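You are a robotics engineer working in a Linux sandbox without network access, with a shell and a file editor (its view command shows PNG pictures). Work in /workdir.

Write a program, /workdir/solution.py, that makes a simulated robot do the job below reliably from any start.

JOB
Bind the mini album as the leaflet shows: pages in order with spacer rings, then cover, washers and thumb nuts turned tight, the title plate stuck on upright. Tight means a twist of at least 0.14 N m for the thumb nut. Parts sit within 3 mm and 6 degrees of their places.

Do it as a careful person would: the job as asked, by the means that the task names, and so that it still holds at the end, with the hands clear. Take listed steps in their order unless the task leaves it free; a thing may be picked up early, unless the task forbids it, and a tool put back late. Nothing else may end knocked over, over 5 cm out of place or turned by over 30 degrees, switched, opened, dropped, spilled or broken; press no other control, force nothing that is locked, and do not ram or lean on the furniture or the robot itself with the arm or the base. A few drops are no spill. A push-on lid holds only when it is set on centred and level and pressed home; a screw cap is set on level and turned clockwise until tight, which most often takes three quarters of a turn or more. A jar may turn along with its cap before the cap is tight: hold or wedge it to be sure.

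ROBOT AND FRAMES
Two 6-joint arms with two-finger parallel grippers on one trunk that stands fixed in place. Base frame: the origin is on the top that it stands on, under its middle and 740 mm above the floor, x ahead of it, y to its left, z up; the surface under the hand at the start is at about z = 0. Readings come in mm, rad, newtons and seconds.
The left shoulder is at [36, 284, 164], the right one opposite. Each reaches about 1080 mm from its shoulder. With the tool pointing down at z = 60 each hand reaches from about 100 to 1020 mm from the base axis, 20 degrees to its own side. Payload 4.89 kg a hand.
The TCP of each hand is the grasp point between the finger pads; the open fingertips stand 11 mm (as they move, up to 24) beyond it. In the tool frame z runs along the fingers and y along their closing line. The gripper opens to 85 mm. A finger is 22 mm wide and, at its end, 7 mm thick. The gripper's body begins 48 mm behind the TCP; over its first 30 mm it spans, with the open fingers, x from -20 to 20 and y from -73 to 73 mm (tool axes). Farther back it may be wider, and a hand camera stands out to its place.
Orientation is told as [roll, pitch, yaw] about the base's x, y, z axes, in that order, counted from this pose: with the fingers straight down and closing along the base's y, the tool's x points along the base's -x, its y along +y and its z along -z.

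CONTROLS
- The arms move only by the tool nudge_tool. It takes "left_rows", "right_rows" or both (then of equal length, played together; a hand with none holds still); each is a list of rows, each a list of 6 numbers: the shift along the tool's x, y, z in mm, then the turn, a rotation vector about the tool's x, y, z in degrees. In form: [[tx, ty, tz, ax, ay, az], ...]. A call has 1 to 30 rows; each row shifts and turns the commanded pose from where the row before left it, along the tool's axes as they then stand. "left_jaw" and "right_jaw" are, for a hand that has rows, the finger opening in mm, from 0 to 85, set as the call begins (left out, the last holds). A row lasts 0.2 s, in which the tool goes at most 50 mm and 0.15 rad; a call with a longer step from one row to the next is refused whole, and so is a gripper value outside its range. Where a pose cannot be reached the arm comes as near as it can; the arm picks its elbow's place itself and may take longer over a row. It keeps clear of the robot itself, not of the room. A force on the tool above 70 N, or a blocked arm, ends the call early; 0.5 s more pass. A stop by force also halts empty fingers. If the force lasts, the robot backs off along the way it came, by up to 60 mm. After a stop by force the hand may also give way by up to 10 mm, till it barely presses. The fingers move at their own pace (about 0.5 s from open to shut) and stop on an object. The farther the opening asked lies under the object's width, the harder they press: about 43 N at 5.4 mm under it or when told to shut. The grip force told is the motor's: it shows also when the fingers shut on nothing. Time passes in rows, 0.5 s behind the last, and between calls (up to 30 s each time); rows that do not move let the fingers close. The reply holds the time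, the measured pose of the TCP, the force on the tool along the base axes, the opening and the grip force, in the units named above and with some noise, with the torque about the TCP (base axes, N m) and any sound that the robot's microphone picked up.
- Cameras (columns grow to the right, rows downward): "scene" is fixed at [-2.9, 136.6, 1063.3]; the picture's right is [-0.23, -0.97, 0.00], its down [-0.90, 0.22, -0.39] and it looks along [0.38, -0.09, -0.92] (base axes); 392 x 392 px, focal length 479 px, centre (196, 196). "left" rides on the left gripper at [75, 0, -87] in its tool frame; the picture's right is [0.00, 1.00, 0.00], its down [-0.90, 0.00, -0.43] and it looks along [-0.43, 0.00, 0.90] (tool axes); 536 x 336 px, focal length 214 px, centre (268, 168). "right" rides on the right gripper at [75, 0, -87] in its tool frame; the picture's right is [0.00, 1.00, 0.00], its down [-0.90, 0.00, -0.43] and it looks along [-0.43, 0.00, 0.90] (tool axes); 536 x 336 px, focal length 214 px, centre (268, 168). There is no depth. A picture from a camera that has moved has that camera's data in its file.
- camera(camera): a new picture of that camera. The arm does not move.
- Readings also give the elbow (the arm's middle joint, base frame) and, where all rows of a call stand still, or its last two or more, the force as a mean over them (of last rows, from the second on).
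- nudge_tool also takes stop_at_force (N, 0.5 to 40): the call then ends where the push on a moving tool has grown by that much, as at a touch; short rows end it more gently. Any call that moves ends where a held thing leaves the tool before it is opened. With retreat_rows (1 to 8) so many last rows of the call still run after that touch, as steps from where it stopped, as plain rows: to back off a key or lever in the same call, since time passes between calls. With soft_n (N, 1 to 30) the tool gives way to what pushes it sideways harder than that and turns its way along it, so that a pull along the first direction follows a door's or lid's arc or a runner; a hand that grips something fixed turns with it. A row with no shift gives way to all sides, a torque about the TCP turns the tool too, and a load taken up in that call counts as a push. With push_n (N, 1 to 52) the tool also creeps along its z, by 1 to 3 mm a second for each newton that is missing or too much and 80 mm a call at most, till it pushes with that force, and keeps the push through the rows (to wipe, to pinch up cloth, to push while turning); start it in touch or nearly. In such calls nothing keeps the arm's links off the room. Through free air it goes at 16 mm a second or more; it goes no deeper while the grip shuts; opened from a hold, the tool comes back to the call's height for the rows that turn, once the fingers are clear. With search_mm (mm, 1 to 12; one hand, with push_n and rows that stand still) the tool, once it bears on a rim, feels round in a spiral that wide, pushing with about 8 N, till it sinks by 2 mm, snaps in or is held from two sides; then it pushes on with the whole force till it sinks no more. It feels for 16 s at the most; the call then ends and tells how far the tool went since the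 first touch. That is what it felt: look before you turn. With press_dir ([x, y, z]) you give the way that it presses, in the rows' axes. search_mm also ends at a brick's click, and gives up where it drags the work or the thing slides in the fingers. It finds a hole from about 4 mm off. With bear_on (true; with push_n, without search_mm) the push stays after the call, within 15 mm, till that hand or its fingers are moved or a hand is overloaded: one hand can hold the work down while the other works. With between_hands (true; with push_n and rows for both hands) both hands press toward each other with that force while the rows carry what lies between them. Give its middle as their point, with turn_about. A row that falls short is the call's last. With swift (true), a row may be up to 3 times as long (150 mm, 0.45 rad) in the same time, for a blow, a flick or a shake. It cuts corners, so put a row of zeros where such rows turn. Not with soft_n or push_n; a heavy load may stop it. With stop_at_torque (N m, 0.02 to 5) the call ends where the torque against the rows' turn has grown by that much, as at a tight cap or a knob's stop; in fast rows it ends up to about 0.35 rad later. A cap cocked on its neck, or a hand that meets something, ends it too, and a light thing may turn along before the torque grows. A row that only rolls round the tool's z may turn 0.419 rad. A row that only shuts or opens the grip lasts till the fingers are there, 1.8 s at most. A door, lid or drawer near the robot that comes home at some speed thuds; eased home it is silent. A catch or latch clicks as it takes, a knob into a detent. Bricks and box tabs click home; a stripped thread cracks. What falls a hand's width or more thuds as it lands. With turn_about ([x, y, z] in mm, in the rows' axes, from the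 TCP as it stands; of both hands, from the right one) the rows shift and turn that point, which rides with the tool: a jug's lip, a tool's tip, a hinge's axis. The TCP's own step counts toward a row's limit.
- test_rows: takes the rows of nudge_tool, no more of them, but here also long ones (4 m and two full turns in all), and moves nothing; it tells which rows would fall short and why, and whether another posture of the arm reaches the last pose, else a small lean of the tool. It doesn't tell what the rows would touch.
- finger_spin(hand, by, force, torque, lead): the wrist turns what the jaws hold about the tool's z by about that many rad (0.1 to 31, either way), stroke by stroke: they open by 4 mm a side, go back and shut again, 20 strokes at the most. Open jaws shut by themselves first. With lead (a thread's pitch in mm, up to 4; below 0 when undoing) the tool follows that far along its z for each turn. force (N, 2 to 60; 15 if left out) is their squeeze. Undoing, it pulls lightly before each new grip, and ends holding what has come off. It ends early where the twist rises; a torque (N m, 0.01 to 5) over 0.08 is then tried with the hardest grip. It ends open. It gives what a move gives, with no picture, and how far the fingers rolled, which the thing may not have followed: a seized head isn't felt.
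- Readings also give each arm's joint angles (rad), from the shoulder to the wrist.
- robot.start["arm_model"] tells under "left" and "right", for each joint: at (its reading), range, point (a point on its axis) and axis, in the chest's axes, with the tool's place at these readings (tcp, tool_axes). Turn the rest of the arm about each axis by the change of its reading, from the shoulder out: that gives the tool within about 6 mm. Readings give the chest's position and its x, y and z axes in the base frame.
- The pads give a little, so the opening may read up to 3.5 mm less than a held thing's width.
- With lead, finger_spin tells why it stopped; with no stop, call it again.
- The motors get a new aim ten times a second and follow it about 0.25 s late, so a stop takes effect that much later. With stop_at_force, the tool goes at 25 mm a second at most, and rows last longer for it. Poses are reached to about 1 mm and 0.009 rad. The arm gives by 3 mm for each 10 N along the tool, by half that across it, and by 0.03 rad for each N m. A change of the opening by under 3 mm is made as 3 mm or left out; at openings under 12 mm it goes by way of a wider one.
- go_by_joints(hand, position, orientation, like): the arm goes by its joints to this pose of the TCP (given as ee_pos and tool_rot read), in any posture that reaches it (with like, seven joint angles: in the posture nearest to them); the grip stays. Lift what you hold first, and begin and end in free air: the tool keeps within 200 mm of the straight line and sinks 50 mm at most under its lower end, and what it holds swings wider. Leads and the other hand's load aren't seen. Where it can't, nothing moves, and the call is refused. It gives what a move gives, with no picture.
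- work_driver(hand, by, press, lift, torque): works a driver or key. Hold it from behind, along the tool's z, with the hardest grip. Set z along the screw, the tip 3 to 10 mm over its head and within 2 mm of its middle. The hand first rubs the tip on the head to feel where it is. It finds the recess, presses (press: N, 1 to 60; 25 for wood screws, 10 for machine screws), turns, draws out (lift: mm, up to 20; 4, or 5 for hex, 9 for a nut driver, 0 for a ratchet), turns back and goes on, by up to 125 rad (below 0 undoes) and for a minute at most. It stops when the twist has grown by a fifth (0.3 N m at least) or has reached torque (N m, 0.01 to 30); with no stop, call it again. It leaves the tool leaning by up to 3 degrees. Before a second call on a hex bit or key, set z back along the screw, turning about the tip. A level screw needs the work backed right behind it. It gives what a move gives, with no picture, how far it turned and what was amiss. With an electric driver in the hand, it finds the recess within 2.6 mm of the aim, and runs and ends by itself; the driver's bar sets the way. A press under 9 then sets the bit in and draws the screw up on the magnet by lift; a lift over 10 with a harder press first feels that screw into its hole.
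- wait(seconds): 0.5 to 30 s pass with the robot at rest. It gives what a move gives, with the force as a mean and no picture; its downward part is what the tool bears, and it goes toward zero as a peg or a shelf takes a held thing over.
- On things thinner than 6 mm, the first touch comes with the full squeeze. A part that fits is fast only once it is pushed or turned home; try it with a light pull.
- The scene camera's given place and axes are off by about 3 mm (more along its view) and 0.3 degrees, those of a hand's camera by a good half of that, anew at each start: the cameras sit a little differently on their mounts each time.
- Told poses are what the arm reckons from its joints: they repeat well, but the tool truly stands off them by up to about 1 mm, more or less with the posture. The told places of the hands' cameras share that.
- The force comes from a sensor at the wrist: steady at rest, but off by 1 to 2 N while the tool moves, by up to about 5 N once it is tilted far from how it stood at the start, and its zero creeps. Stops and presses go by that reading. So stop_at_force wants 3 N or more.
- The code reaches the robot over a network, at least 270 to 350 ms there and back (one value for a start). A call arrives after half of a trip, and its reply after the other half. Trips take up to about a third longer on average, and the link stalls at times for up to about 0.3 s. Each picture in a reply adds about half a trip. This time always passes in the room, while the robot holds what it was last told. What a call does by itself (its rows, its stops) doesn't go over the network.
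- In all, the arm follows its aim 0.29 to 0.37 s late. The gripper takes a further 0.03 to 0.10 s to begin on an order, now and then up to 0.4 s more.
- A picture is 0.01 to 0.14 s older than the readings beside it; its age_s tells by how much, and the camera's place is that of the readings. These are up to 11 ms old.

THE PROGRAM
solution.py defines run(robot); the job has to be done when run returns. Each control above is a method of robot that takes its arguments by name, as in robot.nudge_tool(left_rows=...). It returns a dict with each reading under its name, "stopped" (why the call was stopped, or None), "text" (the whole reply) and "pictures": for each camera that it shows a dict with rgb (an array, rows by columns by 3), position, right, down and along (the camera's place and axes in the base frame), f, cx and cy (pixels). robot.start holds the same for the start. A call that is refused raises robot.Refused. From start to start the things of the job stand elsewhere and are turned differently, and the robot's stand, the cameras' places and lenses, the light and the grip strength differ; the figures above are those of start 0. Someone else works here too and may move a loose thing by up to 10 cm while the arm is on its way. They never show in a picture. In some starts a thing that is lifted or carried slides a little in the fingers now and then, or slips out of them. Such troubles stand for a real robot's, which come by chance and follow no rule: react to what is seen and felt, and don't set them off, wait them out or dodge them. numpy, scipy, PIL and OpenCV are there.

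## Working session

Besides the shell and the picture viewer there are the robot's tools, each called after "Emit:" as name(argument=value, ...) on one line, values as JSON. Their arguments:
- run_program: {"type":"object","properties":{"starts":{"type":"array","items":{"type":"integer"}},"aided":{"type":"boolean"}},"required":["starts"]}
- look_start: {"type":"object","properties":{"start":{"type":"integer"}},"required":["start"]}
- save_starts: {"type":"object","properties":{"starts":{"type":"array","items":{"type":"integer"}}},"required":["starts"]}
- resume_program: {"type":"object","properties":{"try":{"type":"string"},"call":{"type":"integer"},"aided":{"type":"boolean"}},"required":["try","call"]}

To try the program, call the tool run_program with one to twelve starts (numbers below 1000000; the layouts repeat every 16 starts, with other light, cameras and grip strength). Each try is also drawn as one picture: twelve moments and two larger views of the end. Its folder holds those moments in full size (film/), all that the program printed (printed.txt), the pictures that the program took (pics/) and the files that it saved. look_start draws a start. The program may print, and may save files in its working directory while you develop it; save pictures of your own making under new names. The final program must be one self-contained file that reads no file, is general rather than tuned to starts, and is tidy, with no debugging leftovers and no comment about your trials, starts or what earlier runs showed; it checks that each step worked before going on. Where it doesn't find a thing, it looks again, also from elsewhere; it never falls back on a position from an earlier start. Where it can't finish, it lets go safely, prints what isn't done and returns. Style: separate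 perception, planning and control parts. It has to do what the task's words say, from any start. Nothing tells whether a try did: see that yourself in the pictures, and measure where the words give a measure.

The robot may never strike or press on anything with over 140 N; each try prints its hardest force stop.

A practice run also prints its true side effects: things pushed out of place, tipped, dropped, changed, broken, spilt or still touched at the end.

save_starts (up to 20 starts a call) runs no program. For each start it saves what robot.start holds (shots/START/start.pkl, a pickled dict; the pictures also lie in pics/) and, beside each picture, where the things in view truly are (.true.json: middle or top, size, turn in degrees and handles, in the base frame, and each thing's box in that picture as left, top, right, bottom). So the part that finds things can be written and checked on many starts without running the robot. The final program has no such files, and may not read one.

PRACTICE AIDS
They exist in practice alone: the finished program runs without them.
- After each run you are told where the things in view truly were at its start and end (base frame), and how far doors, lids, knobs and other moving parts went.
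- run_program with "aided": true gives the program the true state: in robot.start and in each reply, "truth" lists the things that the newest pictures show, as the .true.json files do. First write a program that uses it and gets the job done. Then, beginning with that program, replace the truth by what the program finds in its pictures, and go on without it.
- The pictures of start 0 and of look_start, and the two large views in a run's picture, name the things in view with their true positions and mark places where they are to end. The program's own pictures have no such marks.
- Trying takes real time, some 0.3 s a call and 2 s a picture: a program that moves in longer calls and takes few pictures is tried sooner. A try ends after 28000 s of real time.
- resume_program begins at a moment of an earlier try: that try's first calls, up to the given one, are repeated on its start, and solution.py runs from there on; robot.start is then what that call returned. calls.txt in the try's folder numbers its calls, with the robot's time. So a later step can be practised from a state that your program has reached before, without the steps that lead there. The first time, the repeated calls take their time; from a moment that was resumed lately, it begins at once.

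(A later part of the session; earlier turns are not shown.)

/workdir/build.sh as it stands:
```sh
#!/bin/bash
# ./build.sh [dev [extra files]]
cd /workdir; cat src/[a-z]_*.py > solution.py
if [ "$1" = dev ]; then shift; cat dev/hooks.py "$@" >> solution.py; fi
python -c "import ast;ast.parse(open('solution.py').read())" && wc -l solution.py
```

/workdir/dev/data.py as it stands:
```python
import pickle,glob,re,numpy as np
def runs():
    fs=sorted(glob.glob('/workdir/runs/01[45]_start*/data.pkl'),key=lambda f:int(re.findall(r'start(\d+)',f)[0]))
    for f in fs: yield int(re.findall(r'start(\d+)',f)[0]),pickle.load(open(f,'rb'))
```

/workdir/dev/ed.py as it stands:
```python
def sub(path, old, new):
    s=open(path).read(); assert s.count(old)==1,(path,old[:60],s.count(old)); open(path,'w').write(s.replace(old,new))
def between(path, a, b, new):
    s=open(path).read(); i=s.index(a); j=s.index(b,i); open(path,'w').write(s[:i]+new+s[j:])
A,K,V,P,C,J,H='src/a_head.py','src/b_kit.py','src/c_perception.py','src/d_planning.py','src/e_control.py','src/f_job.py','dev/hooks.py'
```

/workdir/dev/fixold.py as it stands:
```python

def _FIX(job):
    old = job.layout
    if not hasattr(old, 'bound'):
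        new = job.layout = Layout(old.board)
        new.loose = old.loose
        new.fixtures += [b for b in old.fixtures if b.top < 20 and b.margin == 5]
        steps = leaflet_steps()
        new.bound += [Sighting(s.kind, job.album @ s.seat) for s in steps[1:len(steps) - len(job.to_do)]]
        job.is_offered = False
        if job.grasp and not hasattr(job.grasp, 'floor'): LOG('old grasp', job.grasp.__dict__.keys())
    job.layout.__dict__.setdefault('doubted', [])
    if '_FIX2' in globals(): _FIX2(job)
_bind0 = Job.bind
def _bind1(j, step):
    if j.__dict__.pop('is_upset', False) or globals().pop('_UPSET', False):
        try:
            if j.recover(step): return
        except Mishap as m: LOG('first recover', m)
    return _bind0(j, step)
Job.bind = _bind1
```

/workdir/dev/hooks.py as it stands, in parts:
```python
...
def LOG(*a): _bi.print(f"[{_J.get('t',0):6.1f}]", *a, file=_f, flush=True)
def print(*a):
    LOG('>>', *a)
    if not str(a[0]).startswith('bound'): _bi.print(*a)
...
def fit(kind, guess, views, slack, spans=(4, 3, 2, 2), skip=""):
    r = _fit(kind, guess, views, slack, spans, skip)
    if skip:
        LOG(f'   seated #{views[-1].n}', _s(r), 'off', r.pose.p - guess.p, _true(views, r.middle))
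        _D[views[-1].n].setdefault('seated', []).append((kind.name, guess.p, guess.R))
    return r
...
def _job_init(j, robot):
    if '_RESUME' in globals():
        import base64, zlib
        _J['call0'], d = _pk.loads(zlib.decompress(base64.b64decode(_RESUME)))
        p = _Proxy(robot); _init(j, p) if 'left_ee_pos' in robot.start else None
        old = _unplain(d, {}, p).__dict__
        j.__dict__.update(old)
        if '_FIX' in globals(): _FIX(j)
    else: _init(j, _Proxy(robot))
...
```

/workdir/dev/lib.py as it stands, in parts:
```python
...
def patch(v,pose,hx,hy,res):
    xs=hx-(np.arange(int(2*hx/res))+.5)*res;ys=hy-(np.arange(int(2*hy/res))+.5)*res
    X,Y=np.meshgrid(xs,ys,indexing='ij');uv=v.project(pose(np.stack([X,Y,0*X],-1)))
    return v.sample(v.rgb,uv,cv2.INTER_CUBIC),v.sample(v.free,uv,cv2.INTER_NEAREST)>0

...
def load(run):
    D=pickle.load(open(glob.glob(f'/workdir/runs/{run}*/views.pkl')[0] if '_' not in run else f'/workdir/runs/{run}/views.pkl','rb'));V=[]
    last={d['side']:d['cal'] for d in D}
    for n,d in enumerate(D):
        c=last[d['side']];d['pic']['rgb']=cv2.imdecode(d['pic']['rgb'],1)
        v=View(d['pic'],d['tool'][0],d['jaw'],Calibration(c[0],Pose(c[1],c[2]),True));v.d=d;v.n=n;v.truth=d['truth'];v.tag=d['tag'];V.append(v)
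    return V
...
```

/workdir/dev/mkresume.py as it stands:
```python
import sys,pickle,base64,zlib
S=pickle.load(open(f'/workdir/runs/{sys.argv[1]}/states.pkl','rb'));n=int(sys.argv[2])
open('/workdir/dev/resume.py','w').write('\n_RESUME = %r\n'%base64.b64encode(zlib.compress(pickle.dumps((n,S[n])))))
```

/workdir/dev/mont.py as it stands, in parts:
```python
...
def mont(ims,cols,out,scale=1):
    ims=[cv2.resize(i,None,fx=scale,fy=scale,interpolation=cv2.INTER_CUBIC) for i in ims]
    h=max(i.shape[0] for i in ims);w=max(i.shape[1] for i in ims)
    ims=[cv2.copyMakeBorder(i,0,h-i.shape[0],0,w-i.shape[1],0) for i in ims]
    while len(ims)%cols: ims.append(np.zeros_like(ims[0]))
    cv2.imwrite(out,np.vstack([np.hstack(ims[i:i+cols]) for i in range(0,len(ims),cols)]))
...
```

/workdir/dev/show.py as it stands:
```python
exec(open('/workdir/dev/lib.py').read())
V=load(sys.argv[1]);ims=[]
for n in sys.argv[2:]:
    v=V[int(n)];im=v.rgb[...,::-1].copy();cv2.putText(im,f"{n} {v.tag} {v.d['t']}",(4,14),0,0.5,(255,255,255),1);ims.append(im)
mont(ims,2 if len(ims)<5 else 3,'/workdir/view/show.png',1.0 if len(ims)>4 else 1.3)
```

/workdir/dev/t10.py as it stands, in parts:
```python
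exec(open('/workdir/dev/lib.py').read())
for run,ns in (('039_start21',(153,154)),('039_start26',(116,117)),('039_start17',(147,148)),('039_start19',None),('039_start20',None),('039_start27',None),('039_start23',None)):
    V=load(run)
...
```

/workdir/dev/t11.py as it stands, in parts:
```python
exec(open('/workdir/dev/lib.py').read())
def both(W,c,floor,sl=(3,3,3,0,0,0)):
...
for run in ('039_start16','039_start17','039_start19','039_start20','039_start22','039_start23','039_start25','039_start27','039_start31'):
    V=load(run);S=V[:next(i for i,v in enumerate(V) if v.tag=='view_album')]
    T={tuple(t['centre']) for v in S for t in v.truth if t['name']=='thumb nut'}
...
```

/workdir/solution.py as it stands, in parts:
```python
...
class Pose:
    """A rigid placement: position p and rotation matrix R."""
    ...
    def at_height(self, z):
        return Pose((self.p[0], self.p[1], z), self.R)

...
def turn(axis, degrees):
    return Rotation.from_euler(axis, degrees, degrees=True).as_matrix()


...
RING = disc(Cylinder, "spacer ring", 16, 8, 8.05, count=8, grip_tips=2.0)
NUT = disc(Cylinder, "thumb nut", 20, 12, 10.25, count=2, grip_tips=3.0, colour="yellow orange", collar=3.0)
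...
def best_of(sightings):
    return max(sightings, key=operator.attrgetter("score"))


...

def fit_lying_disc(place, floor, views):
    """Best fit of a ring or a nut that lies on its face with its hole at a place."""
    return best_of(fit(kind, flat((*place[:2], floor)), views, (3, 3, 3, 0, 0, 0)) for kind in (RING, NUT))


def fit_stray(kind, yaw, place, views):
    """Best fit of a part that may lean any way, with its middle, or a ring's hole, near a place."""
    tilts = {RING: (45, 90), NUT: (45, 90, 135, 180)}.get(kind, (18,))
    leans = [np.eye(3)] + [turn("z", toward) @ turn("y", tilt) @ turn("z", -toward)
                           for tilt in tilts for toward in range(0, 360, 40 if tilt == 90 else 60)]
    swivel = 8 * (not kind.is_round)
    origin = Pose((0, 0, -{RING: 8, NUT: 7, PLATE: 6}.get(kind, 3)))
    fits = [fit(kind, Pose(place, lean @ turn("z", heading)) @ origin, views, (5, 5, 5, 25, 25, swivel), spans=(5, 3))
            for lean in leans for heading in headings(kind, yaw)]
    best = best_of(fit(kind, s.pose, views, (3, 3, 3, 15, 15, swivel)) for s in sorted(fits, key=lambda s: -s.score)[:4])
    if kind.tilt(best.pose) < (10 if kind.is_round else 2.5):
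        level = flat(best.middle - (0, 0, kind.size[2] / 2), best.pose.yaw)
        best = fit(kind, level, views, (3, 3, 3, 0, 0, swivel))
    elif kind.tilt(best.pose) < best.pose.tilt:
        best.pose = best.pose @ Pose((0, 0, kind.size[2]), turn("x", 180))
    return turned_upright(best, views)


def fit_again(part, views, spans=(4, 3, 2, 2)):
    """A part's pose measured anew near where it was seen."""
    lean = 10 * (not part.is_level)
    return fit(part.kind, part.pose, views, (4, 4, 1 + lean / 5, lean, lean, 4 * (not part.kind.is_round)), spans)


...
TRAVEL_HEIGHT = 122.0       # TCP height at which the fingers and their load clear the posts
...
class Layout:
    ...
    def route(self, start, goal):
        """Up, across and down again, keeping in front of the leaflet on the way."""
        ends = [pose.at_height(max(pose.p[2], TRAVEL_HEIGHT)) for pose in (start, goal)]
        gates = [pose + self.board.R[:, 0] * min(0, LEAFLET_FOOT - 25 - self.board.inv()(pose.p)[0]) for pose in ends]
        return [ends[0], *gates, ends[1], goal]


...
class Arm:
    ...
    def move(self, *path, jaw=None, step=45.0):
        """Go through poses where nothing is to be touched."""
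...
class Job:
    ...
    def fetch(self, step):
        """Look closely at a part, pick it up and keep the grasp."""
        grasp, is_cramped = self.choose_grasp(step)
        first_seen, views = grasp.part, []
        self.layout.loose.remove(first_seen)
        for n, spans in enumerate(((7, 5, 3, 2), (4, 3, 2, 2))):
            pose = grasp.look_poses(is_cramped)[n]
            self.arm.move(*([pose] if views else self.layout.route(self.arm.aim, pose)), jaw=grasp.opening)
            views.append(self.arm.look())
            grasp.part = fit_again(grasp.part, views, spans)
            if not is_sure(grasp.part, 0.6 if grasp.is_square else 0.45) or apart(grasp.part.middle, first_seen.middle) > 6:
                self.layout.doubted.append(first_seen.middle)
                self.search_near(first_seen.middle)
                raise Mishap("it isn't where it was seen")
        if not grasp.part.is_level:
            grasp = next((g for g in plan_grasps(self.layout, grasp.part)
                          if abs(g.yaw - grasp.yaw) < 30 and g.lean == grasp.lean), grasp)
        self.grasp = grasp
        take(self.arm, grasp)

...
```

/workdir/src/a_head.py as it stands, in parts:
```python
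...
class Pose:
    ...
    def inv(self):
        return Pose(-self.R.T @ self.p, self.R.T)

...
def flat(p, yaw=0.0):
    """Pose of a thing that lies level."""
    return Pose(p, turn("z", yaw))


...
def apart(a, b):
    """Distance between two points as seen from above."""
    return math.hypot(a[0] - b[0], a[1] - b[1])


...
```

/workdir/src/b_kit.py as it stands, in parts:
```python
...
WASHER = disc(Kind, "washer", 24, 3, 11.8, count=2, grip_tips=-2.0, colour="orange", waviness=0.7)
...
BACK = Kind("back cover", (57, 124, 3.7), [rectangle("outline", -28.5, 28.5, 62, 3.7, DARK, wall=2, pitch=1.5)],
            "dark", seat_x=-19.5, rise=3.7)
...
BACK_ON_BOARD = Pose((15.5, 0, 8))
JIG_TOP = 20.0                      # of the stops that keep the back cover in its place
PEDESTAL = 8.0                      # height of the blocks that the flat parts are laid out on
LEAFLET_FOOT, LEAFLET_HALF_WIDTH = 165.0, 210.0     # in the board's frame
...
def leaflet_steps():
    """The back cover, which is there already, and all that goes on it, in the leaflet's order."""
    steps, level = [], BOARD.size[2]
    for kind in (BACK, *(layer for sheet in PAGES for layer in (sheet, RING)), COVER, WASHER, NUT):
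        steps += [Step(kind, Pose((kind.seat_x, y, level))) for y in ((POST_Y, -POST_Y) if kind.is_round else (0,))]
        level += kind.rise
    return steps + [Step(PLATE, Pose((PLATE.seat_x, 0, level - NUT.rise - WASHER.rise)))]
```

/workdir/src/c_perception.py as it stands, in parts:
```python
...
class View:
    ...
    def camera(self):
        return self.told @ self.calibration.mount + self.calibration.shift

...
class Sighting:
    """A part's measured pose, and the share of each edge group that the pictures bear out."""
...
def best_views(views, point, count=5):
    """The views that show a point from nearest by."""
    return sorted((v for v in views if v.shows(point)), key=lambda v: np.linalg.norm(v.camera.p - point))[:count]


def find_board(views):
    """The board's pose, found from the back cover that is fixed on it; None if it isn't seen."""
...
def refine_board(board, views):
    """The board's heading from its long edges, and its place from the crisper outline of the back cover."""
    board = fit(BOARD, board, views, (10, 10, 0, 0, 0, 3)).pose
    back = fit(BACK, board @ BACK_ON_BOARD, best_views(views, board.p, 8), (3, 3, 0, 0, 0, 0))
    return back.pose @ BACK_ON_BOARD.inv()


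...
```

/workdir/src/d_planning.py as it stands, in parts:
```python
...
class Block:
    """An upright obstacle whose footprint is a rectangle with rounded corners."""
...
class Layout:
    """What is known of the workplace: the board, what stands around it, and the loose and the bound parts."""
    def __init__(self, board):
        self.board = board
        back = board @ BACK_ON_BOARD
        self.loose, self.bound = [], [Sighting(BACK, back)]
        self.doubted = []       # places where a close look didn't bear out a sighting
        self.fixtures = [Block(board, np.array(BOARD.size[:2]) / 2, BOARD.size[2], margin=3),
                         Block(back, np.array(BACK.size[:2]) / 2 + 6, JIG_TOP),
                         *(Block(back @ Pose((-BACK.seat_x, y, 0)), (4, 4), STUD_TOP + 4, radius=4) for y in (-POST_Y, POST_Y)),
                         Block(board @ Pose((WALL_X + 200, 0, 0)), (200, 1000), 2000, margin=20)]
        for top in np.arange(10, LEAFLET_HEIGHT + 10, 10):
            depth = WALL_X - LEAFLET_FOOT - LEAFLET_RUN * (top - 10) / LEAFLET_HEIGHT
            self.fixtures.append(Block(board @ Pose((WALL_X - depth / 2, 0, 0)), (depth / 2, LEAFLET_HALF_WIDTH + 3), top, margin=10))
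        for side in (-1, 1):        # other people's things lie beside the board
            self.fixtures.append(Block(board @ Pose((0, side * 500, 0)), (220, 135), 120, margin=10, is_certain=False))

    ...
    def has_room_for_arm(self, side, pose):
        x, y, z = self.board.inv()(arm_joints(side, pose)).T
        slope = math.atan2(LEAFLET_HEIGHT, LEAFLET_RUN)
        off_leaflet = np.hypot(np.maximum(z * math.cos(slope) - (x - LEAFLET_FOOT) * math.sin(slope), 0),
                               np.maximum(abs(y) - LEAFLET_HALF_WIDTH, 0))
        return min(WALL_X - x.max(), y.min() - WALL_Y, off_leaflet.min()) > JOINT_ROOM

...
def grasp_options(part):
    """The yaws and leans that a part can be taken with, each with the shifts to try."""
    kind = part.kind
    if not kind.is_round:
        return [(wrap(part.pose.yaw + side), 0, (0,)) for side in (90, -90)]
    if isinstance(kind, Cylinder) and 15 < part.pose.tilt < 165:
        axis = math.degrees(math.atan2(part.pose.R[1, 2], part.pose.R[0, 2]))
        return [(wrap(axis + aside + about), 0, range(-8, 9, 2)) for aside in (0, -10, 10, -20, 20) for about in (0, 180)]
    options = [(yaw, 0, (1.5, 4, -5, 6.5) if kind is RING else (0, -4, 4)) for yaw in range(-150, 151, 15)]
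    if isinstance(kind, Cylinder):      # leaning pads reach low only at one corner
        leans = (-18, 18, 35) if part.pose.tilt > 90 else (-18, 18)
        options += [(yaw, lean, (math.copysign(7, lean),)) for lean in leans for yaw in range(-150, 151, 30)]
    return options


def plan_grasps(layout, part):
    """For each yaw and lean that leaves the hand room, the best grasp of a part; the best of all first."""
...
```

```bash
cd /workdir && grep -E "^(509|51[0-2]|55[2-9]|56[0-4]) " runs/044_start29/full.txt | cut -c1-250
```

```text
509 1041.6 nudge_ l 12 {} [297.2, -250.3, 37.3] [0.258, 0.928, 0.752] [2.6, 1.1, 3.7] 20.5 34.8 ['stopped in row 12 (left hand): the force on the tool passed its limit ']
510 1045.1 nudge_ l 12 {} [353.4, -13.4, 168.0] [0.0, -0.001, 0.002] [0.1, 0.4, -0.3] 20.5 35.3 []
512 1047.2 nudge_ l 3 {'left_jaw': 85.0} [386.7, -13.8, 216.8] [-0.009, -0.003, 0.002] [0.3, 0.9, 0.0] 85.1 0.0 []
554 1097.4 nudge_ l 6 {'left_jaw': 85.0} [490.4, 218.9, 237.4] [0.003, -0.265, 1.047] [-1.1, 0.3, 0.1] 85.1 0.1 []
556 1100.9 nudge_ l 10 {} [354.3, -15.3, 170.3] [0.004, 0.002, 0.0] [1.0, 0.9, 0.4] 85.1 0.0 []
558 1104.6 nudge_ l 2 {'left_jaw': 31.0} [366.5, -12.7, 128.9] [0.004, 0.003, 0.0] [0.2, 0.5, 0.7] 31.7 0.0 []
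560 1107.4 nudge_ l 3 {'left_jaw': 31.0} [321.5, -14.3, 76.9] [-0.003, -0.005, 0.002] [-3.3, 3.2, 21.9] 29.7 6.7 []
561 1109.0 nudge_ l 3 {} [321.4, -14.3, 76.7] [-0.003, -0.005, 0.002] [-3.5, 3.0, 21.3] 29.7 5.9 []
562 1110.7 nudge_ l 3 {'left_jaw': 28.0} [322.2, -13.6, 67.9] [-0.003, 0.002, 0.002] [0.1, 1.2, 0.4] 27.5 0.1 ['stopped in row 3 (left hand): the held thing left the tool; the comman']
563 1112.0 nudge_ l 2 {} [322.1, -13.8, 93.2] [-0.003, 0.002, 0.002] [0.2, 0.8, -0.6] 27.5 0.1 []
564 1113.9 nudge_ l 4 {} [354.7, -14.5, 170.2] [-0.005, 0.002, 0.002] [0.1, 0.8, -0.6] 27.5 0.0 []
```

```bash
cd /workdir && python dev/show.py 044_start29 15 16 18 26
```

```text
(no output)
```

View /workdir/view/show.png

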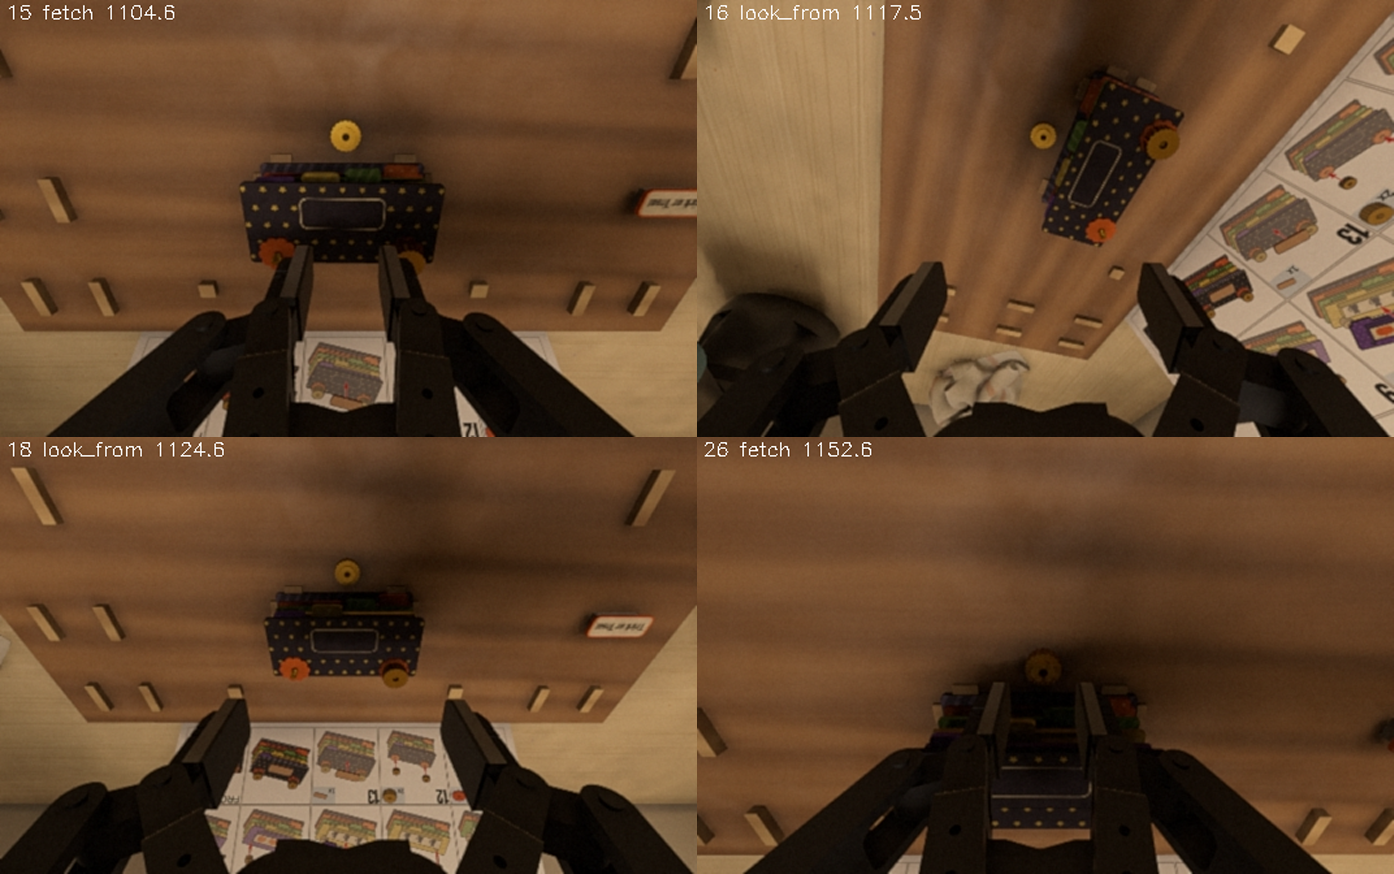

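```bash
cd /workdir && cat > dev/t12.py <<'EOF'
exec(open('/workdir/dev/lib.py').read())
V=load('039_start21');ims=[]
for v in V:
    if v.tag=='fetch':
        for t in v.truth:
            if t['name']=='album page' and apart(t['centre'],v.tcp)<55 and t['centre'][2]<23 and v.tcp[2]>100:
                im,_=patch(v,flat((*t['centre'][:2],19)),45,70,0.25);im=np.ascontiguousarray(im[...,::-1])
                for x in (-28,28,-36): cv2.line(im,(0,int((45-x)*4)),(30,int((45-x)*4)),(255,255,255),1)
                ims.append(im);print(v.n,t)
V=load('044_start29')
for n in (15,18):
    im,_=patch(V[n],flat((371,-16,14)),45,70,0.25);ims.append(np.ascontiguousarray(im[...,::-1]))
mont(ims,3,'/workdir/view/show.png',0.8)
EOF
python dev/t12.py | cut -c1-300
```

```text
18 {'name': 'album page', 'centre': [320.0, -170.0, 21.0], 'size': [120.0, 56.0, 11.0], 'yaw': -90.0, 'tilt': 0, 'foot_top_z': [16.0, 27.0]}
44 {'name': 'album page', 'centre': [215.0, 340.0, 21.0], 'size': [120.0, 56.0, 11.0], 'yaw': -90.0, 'tilt': 0, 'foot_top_z': [16.0, 27.0]}
61 {'name': 'album page', 'centre': [420.0, 340.0, 21.0], 'size': [120.0, 56.0, 11.0], 'yaw': -90.0, 'tilt': 0, 'foot_top_z': [16.0, 27.0]}
79 {'name': 'album page', 'centre': [320.0, 86.0, 17.0], 'size': [120.0, 56.0, 11.0], 'yaw': -90.0, 'tilt': 0, 'foot_top_z': [12.0, 23.0]}
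84 {'name': 'album page', 'centre': [215.0, -170.0, 21.0], 'size': [120.0, 56.0, 11.0], 'yaw': -90.0, 'tilt': 0, 'foot_top_z': [16.0, 27.0]}
89 {'name': 'album page', 'centre': [215.0, -170.0, 21.0], 'size': [120.0, 56.0, 11.0], 'yaw': -90.0, 'tilt': 0, 'foot_top_z': [16.0, 27.0]}
120 {'name': 'album page', 'centre': [320.0, 85.0, 17.0], 'size': [120.0, 56.0, 11.0], 'yaw': -90.0, 'tilt': 0, 'foot_top_z': [12.0, 23.0]}
```

View /workdir/view/show.png

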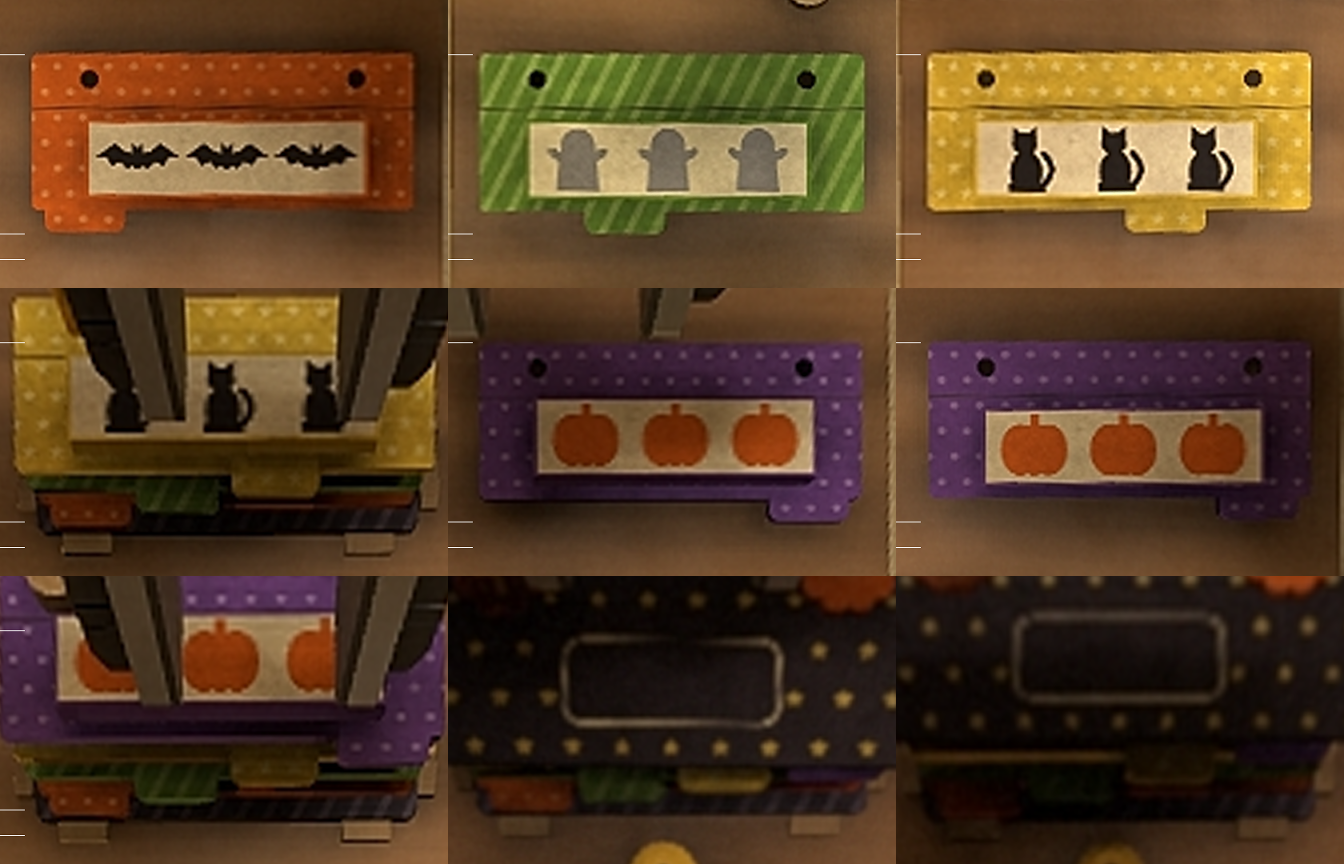

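```bash
cd /workdir && cat > /tmp/e1.py <<'EOF'
import sys; sys.path.insert(0,'dev')
from ed import *
sub(V,'''def fit_lying_disc(place, floor, views):
    """Best fit of a ring or a nut that lies on its face with its hole at a place."""
    return best_of(fit(kind, flat((*place[:2], floor)), views, (3, 3, 3, 0, 0, 0)) for kind in (RING, NUT))
''','''def turned_over(kind, pose):
    return pose @ Pose((0, 0, kind.size[2]), turn("x", 180))


def fit_lying_disc(place, floor, views):
    """Best fit of a ring or a nut that lies on one of its faces with its hole at a place."""
    pose = flat((*place[:2], floor))
    return best_of(fit(kind, guess, views, (3, 3, 3, 0, 0, 0))
                   for kind, guess in ((RING, pose), (NUT, pose), (NUT, turned_over(NUT, pose))))
''')
sub(V,'''        best.pose = best.pose @ Pose((0, 0, kind.size[2]), turn("x", 180))
''','''        best.pose = turned_over(kind, best.pose)
''')
sub(V,'''    """A part's pose measured anew near where it was seen."""
    lean = 10 * (not part.is_level)
    return fit(part.kind, part.pose, views, (4, 4, 1 + lean / 5, lean, lean, 4 * (not part.kind.is_round)), spans)
''','''    """A part's pose measured anew near where it was seen; two views also tell which way up a lying nut is."""
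    kind, lean = part.kind, 10 * (1 < part.pose.tilt < 179)
    guesses = [part.pose] + [turned_over(kind, part.pose)] * (kind is NUT and not lean and len(views) > 1)
    return best_of(fit(kind, guess, views, (4, 4, 1 + lean / 5, lean, lean, 4 * (not kind.is_round)), spans)
                   for guess in guesses)
''')
sub(J,'''            self.arm.move(*([pose] if views else self.layout.route(self.arm.aim, pose)), jaw=grasp.opening)
''','''            above = pose.at_height(max(pose.p[2], TRAVEL_HEIGHT - 15))
            self.arm.move(*([above, pose] if views else self.layout.route(self.arm.aim, pose)), jaw=grasp.opening)
''')
EOF
python /tmp/e1.py
python - <<'EOF'
import re
s=open('/workdir/dev/hooks.py').read()
s=s.replace("""        if '_FIX' in globals(): _FIX(j)""","""        for a in (j.arm, j.other):
            if a.side + '_ee_pos' in robot.start:
                if np.linalg.norm(np.array(robot.start[a.side + '_ee_pos']) - a.pose.p) > 2:
                    LOG('REPLAY DIFFERS', a.side); a.reply = robot.start; a.aim = a.pose
        if '_FIX' in globals(): _FIX(j)""")
open('/workdir/dev/hooks.py','w').write(s)
EOF
grep -n "==" runs/044_start29/log.txt | head -6; python dev/mkresume.py 044_start29 662 && ./build.sh dev dev/resume.py dev/fixold.py; echo '_UPSET = True' >> solution.py
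```

```text
1:[   0.0] == recover call 506 thumb nut on the right post at 62 mm
4:[1041.6] == bind call 509 thumb nut on the right post at 62 mm
8:[1107.4] == recover call 560 thumb nut on the right post at 62 mm
18:[1161.4] == recover call 600 thumb nut on the right post at 62 mm
27:[1251.7] == recover call 662 thumb nut on the right post at 62 mm
34:[1294.7] == recover call 695 thumb nut on the right post at 62 mm
1821 solution.py
```

Emit:
resume_program(try="044_start29", call=662, aided=true)

```text
start 29: the program ran to its end; ended at 2130 s after 595 calls; force stops 1, the hardest at 91 N; side effects: none; picture: runs/045_start29/film.png
truly, at the start (base frame, mm): album page middle [370.0, -270.0, 21.0], turned -90.0 degrees; spacer ring middle [257.0, 153.0, 12.0], turned 63.0 degrees; album page middle [265.0, 240.0, 21.0], turned -90.0 degrees; spacer ring middle [205.0, 198.0, 12.0], turned -176.0 degrees; spacer ring middle [139.0, 52.0, 4.0], turned 50.0 degrees; album page middle [470.0, 240.0, 21.0], turned -90.0 degrees; spacer ring middle [322.0, 308.0, 12.0], turned -13.0 degrees; album page middle [265.0, -270.0, 21.0], turned -90.0 degrees; album front cover middle [471.0, -270.0, 18.0], turned -90.0 degrees; title plate middle [370.0, 240.0, 19.0], turned -90.0 degrees; flower washer middle [460.0, 110.0, 18.0], turned -90.0 degrees; flower washer middle [460.0, -140.0, 18.0], turned -90.0 degrees; thumb nut middle [429.0, 153.0, 14.0], turned 67.0 degrees; thumb nut middle [544.0, 228.0, 6.0], turned -174.0 degrees; album leaflet middle [616.0, -15.0, 133.0], turned -90.0 degrees; cotton napkin middle [354.0, -488.0, 23.0], its own corners [[360.0, -498.0, 1.0], [314.0, -584.0, 1.0], [379.0, -514.0, 1.0], [401.0, -366.0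, 1.0]], 21% lying open
truly, at the end (base frame, mm): album page middle [378.0, -15.0, 20.0], turned -89.0 degrees; album page middle [378.0, -15.0, 30.0], turned -89.0 degrees; album page middle [377.0, -15.0, 41.0], turned -89.0 degrees; album page middle [376.0, -15.0, 52.0], turned -89.0 degrees; album front cover middle [376.0, -15.0, 59.0], turned -89.0 degrees; title plate middle [370.0, 240.0, 19.0], turned -90.0 degrees; flower washer middle [395.0, -57.0, 64.0], turned -93.0 degrees; flower washer middle [395.0, 27.0, 64.0], turned -90.0 degrees; thumb nut middle [393.0, 27.0, 71.0], turned -45.0 degrees; thumb nut middle [328.0, -12.0, 14.0], turned -41.0 degrees; album back cover middle [377.0, -15.0, 42.0], turned -89.0 degrees; album project board middle [355.0, -15.0, 8.0], turned -90.0 degrees; album leaflet middle [616.0, -15.0, 133.0], turned -90.0 degrees
thumb nut on the right post at 62 mm: it isn't where it was seen
thumb nut on the right post at 62 mm: neither hand can get at it
thumb nut on the right post at 62 mm: neither hand can get at it
thumb nut on the right post at 62 mm: neither hand can get at it
thumb nut on the right post at 62 mm: neither hand can get at it
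thumb nut on the right post at 62 mm: neither hand can get at it
thumb nut on the right post at 62 mm: neither hand can get at it
thumb nut on the right post at 62 mm: neither hand can get at it
thumb nut on the right post at 62 mm: neither hand can get at it
Stopped: the thumb nut on the right post at 62 mm couldn't be bound
Not done: thumb nut on the right post at 62 mm; title plate at 59 mm
```

```bash
cd /workdir && cut -c1-220 runs/045_start29/log.txt | grep -v "seated" | head -16; grep -c . runs/045_start29/full.txt; grep "stopped\|heard" runs/045_start29/full.txt | cut -c1-250 | head; grep "seated" runs/045_start29/log.txt | head -2 | cut -c1-250
```

```text
[   0.0] REPLAY DIFFERS left
[   0.0] == recover call 662 thumb nut on the right post at 62 mm
[1256.7] == bind call 667 thumb nut on the right post at 62 mm
[1259.7] shift 2 [ 0.26 -0.1   1.06]
[1259.7]    again #2 thumb nut [260.03 -24.84  10.69] yaw 0.0 tilt 0 {'hole': 0.25, 'rim': 0.12} seen 1.0 moved [ 0.9  -0.62  0.01] []
[1290.9] stock [('late', 369, 238, 18, 0.84, 0), (' nut', 328, -12, 13, 0.88, 180)] missing []
[1290.9] >> thumb nut on the right post at 62 mm: it isn't where it was seen
[1290.9] == recover call 693 thumb nut on the right post at 62 mm
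[1347.2] calibrate True 9 [ 0.12  0.22 -0.13] [ 0.06  0.34 -0.03] [-0.1   0.01  0.31]
[1359.4] >> thumb nut on the right post at 62 mm: neither hand can get at it
[1359.4] == recover call 738 thumb nut on the right post at 62 mm
[1440.3] stock [('late', 369, 238, 18, 0.84, 0), (' nut', 328, -12, 13, 0.89, 180)] missing []
[1468.5] >> thumb nut on the right post at 62 mm: neither hand can get at it
[1468.5] == recover call 812 thumb nut on the right post at 62 mm
[1550.1] stock [('late', 369, 238, 18, 0.84, 0), (' nut', 328, -12, 13, 0.97, 180)] missing []
[1578.5] >> thumb nut on the right post at 62 mm: neither hand can get at it
303
[1256.7]    seated #1 cover [373.27 -14.74  57.99] yaw 0.6 tilt 0 {'frame': 0.73, 'outline': 0.53} seen 2.0 off [1.41 0.77 0.94] [('page', [376.0, -15.0, 52.0], -89.0, 4), ('over', [376.0, -15.0, 59.0], -89.0, 4)]
[1256.7]    seated #1 cover [376.22 -14.67  58.22] yaw 0.8 tilt 0 {'frame': 1.0, 'outline': 0.86} seen 2.0 off [4.37 0.83 1.17] [('page', [376.0, -15.0, 52.0], -89.0, 4), ('over', [376.0, -15.0, 59.0], -89.0, 4)]
```

```bash
cd /workdir && cat > dev/t12.py <<'EOF'
exec(open('/workdir/dev/lib.py').read())
V=load('039_start21');ims=[]
S=[v for v in V[:next(i for i,v in enumerate(V) if v.tag=='view_album')]]
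board=refine_board(find_board(S[:1]) or find_board(S),S);back=board@BACK_ON_BOARD
for v in best_views(V[:18],back.p,6):
    im,_=patch(v,back+(0,0,4),50,80,0.25);im=np.ascontiguousarray(np.clip(im[...,::-1]*1.5,0,255).astype(np.uint8))
    for x in range(-40,41,10): cv2.line(im,(0,int((50-x)*4)),(12,int((50-x)*4)),(255,255,255),1)
    for y in range(-70,71,10): cv2.line(im,(int((80-y)*4),0),(int((80-y)*4),12),(255,255,255),1)
    cv2.putText(im,str((v.camera.p-back.p).round()),(20,390),0,0.5,(255,255,255),1)
    ims.append(im)
mont(ims,3,'/workdir/view/show.png',0.8)
EOF
python dev/t12.py | cut -c1-300
```

```text
(no output)
```

View /workdir/view/show.png

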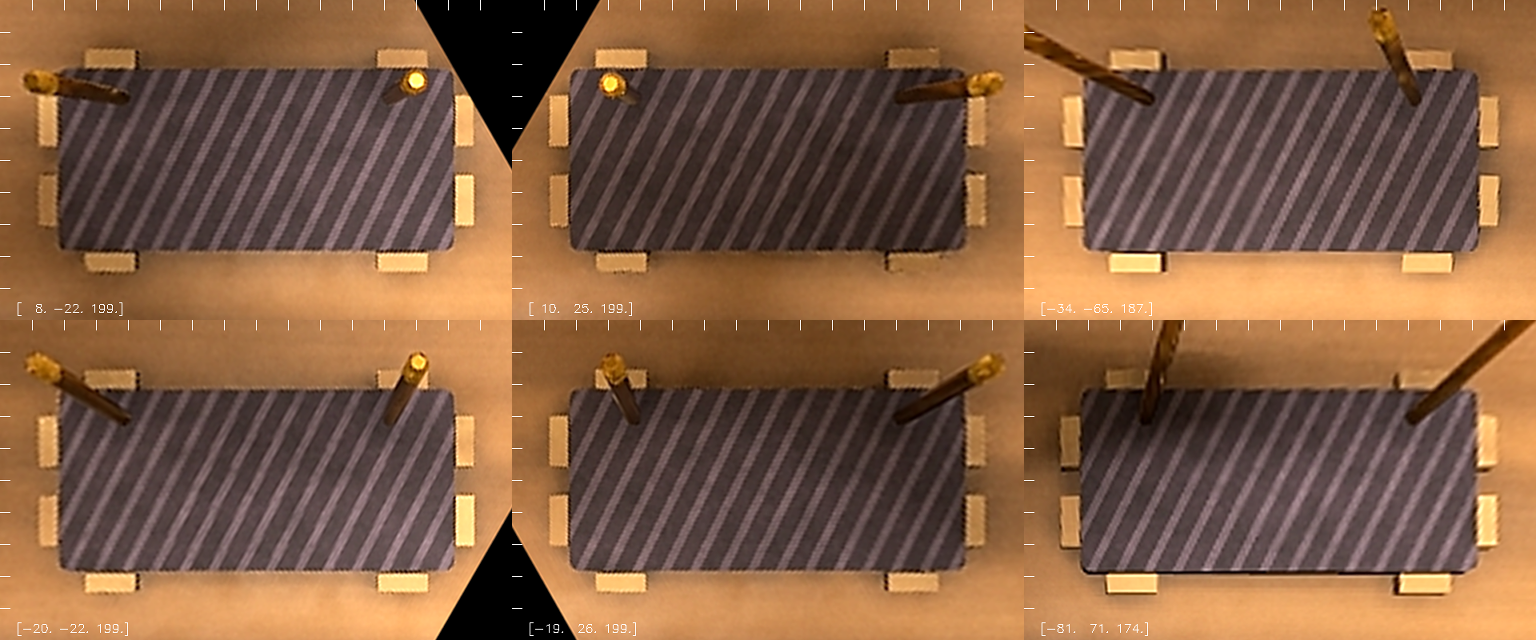

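```bash
cd /workdir && cat > /tmp/e1.py <<'EOF'
import sys; sys.path.insert(0,'dev')
from ed import *
sub(K,'''JIG_TOP = 20.0                      # of the stops that keep the back cover in its place
''','''JIG_STOPS = [(32, 46, 3, 8), (12.3, 65, 8, 3)]      # around the back cover, in mirrored fours: middle and half size
''')
sub(P,'''                         Block(back, np.array(BACK.size[:2]) / 2 + 6, JIG_TOP),
''','''                         *(Block(back @ Pose((x * i, y * j, 0)), half, back.p[2] + 5, margin=3)
                           for x, y, *half in JIG_STOPS for i in (-1, 1) for j in (-1, 1)),
''')
sub(P,'''    options = [(yaw, 0, (1.5, 4, -5, 6.5) if kind is RING else (0, -4, 4)) for yaw in range(-150, 151, 15)]
''','''    shifts = (1.5, 4, -5, 6.5, -8, 8) if kind is RING else (0, -4, 4, -8, 8)
    options = [(yaw, 0, shifts) for yaw in range(-165, 166, 15)]
''')
sub(P,'''        options += [(yaw, lean, (math.copysign(7, lean),)) for lean in leans for yaw in range(-150, 151, 30)]
''','''        options += [(yaw, lean, np.copysign((7, 2), lean)) for lean in leans for yaw in range(-150, 151, 30)]
''')
EOF
python /tmp/e1.py; cat > dev/t13.py <<'EOF'
exec(open('/workdir/dev/lib.py').read())
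from multiprocessing import Pool
board=flat((355,-15,0));steps=leaflet_steps()
def one(a):
    n,kind,tilt=a
    lay=Layout(board);album=lay.bound[0].pose@steps[0].seat.inv()
    lay.bound+=[Sighting(s.kind,album@s.seat) for s in steps[1:n]]
    back=lay.bound[0].pose;r=kind.size[0]/2;out=[]
    for gap in (1,5,9,14,20):
        row=''
        for x,y in ((-28.5-r-gap,0),(-28.5-r-gap,25),(28.5+r+gap,0),(28.5+r+gap,25),(-28.5-r-gap-6,46),(28.5+r+gap+6,46),(-10,68+r+gap),(15,-68-r-gap)):
            pose=flat(back((x,y,0)))
            if tilt==180: pose=turned_over(kind,pose)
            p=Sighting(kind,pose)
            G=[g for g in plan_grasps(lay,p) if lay.has_room_for_arm('left',g.pose)]
            row+=('#' if not G else 'A' if G[0].suits_album else '.')
        out.append(row)
    return n,kind.name,tilt,out
with Pool(2) as p:
    for o in p.imap(one,[(5,RING,0),(11,RING,0),(14,WASHER,0),(17,NUT,0),(17,NUT,180)]): print(*o)
EOF
time python dev/t13.py
```

```text
5 spacer ring 0 ['.#.#AA.A', 'A...AAAA', 'A.A.AAAA', 'AAAAAAAA', 'AAAAAAAA']
11 spacer ring 0 ['.#.#AA..', '....AAAA', 'A.A.AAAA', 'AAAAAAAA', 'AAAAAAAA']
14 washer 0 ['........', '....AAAA', 'AAAAAAAA', 'AAAAAAAA', 'AAAAAAAA']
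17 thumb nut 0 ['..##A...', 'A...AAAA', 'AA..AAAA', 'AAAAAAAA', 'AAAAAAAA']
17 thumb nut 180 ['..##....', '........', '........', '........', '........']
real	0m34.956s
user	1m3.133s
sys	0m0.102s
```

```bash
cd /workdir && ./build.sh dev
```

```text
1800 solution.py
```

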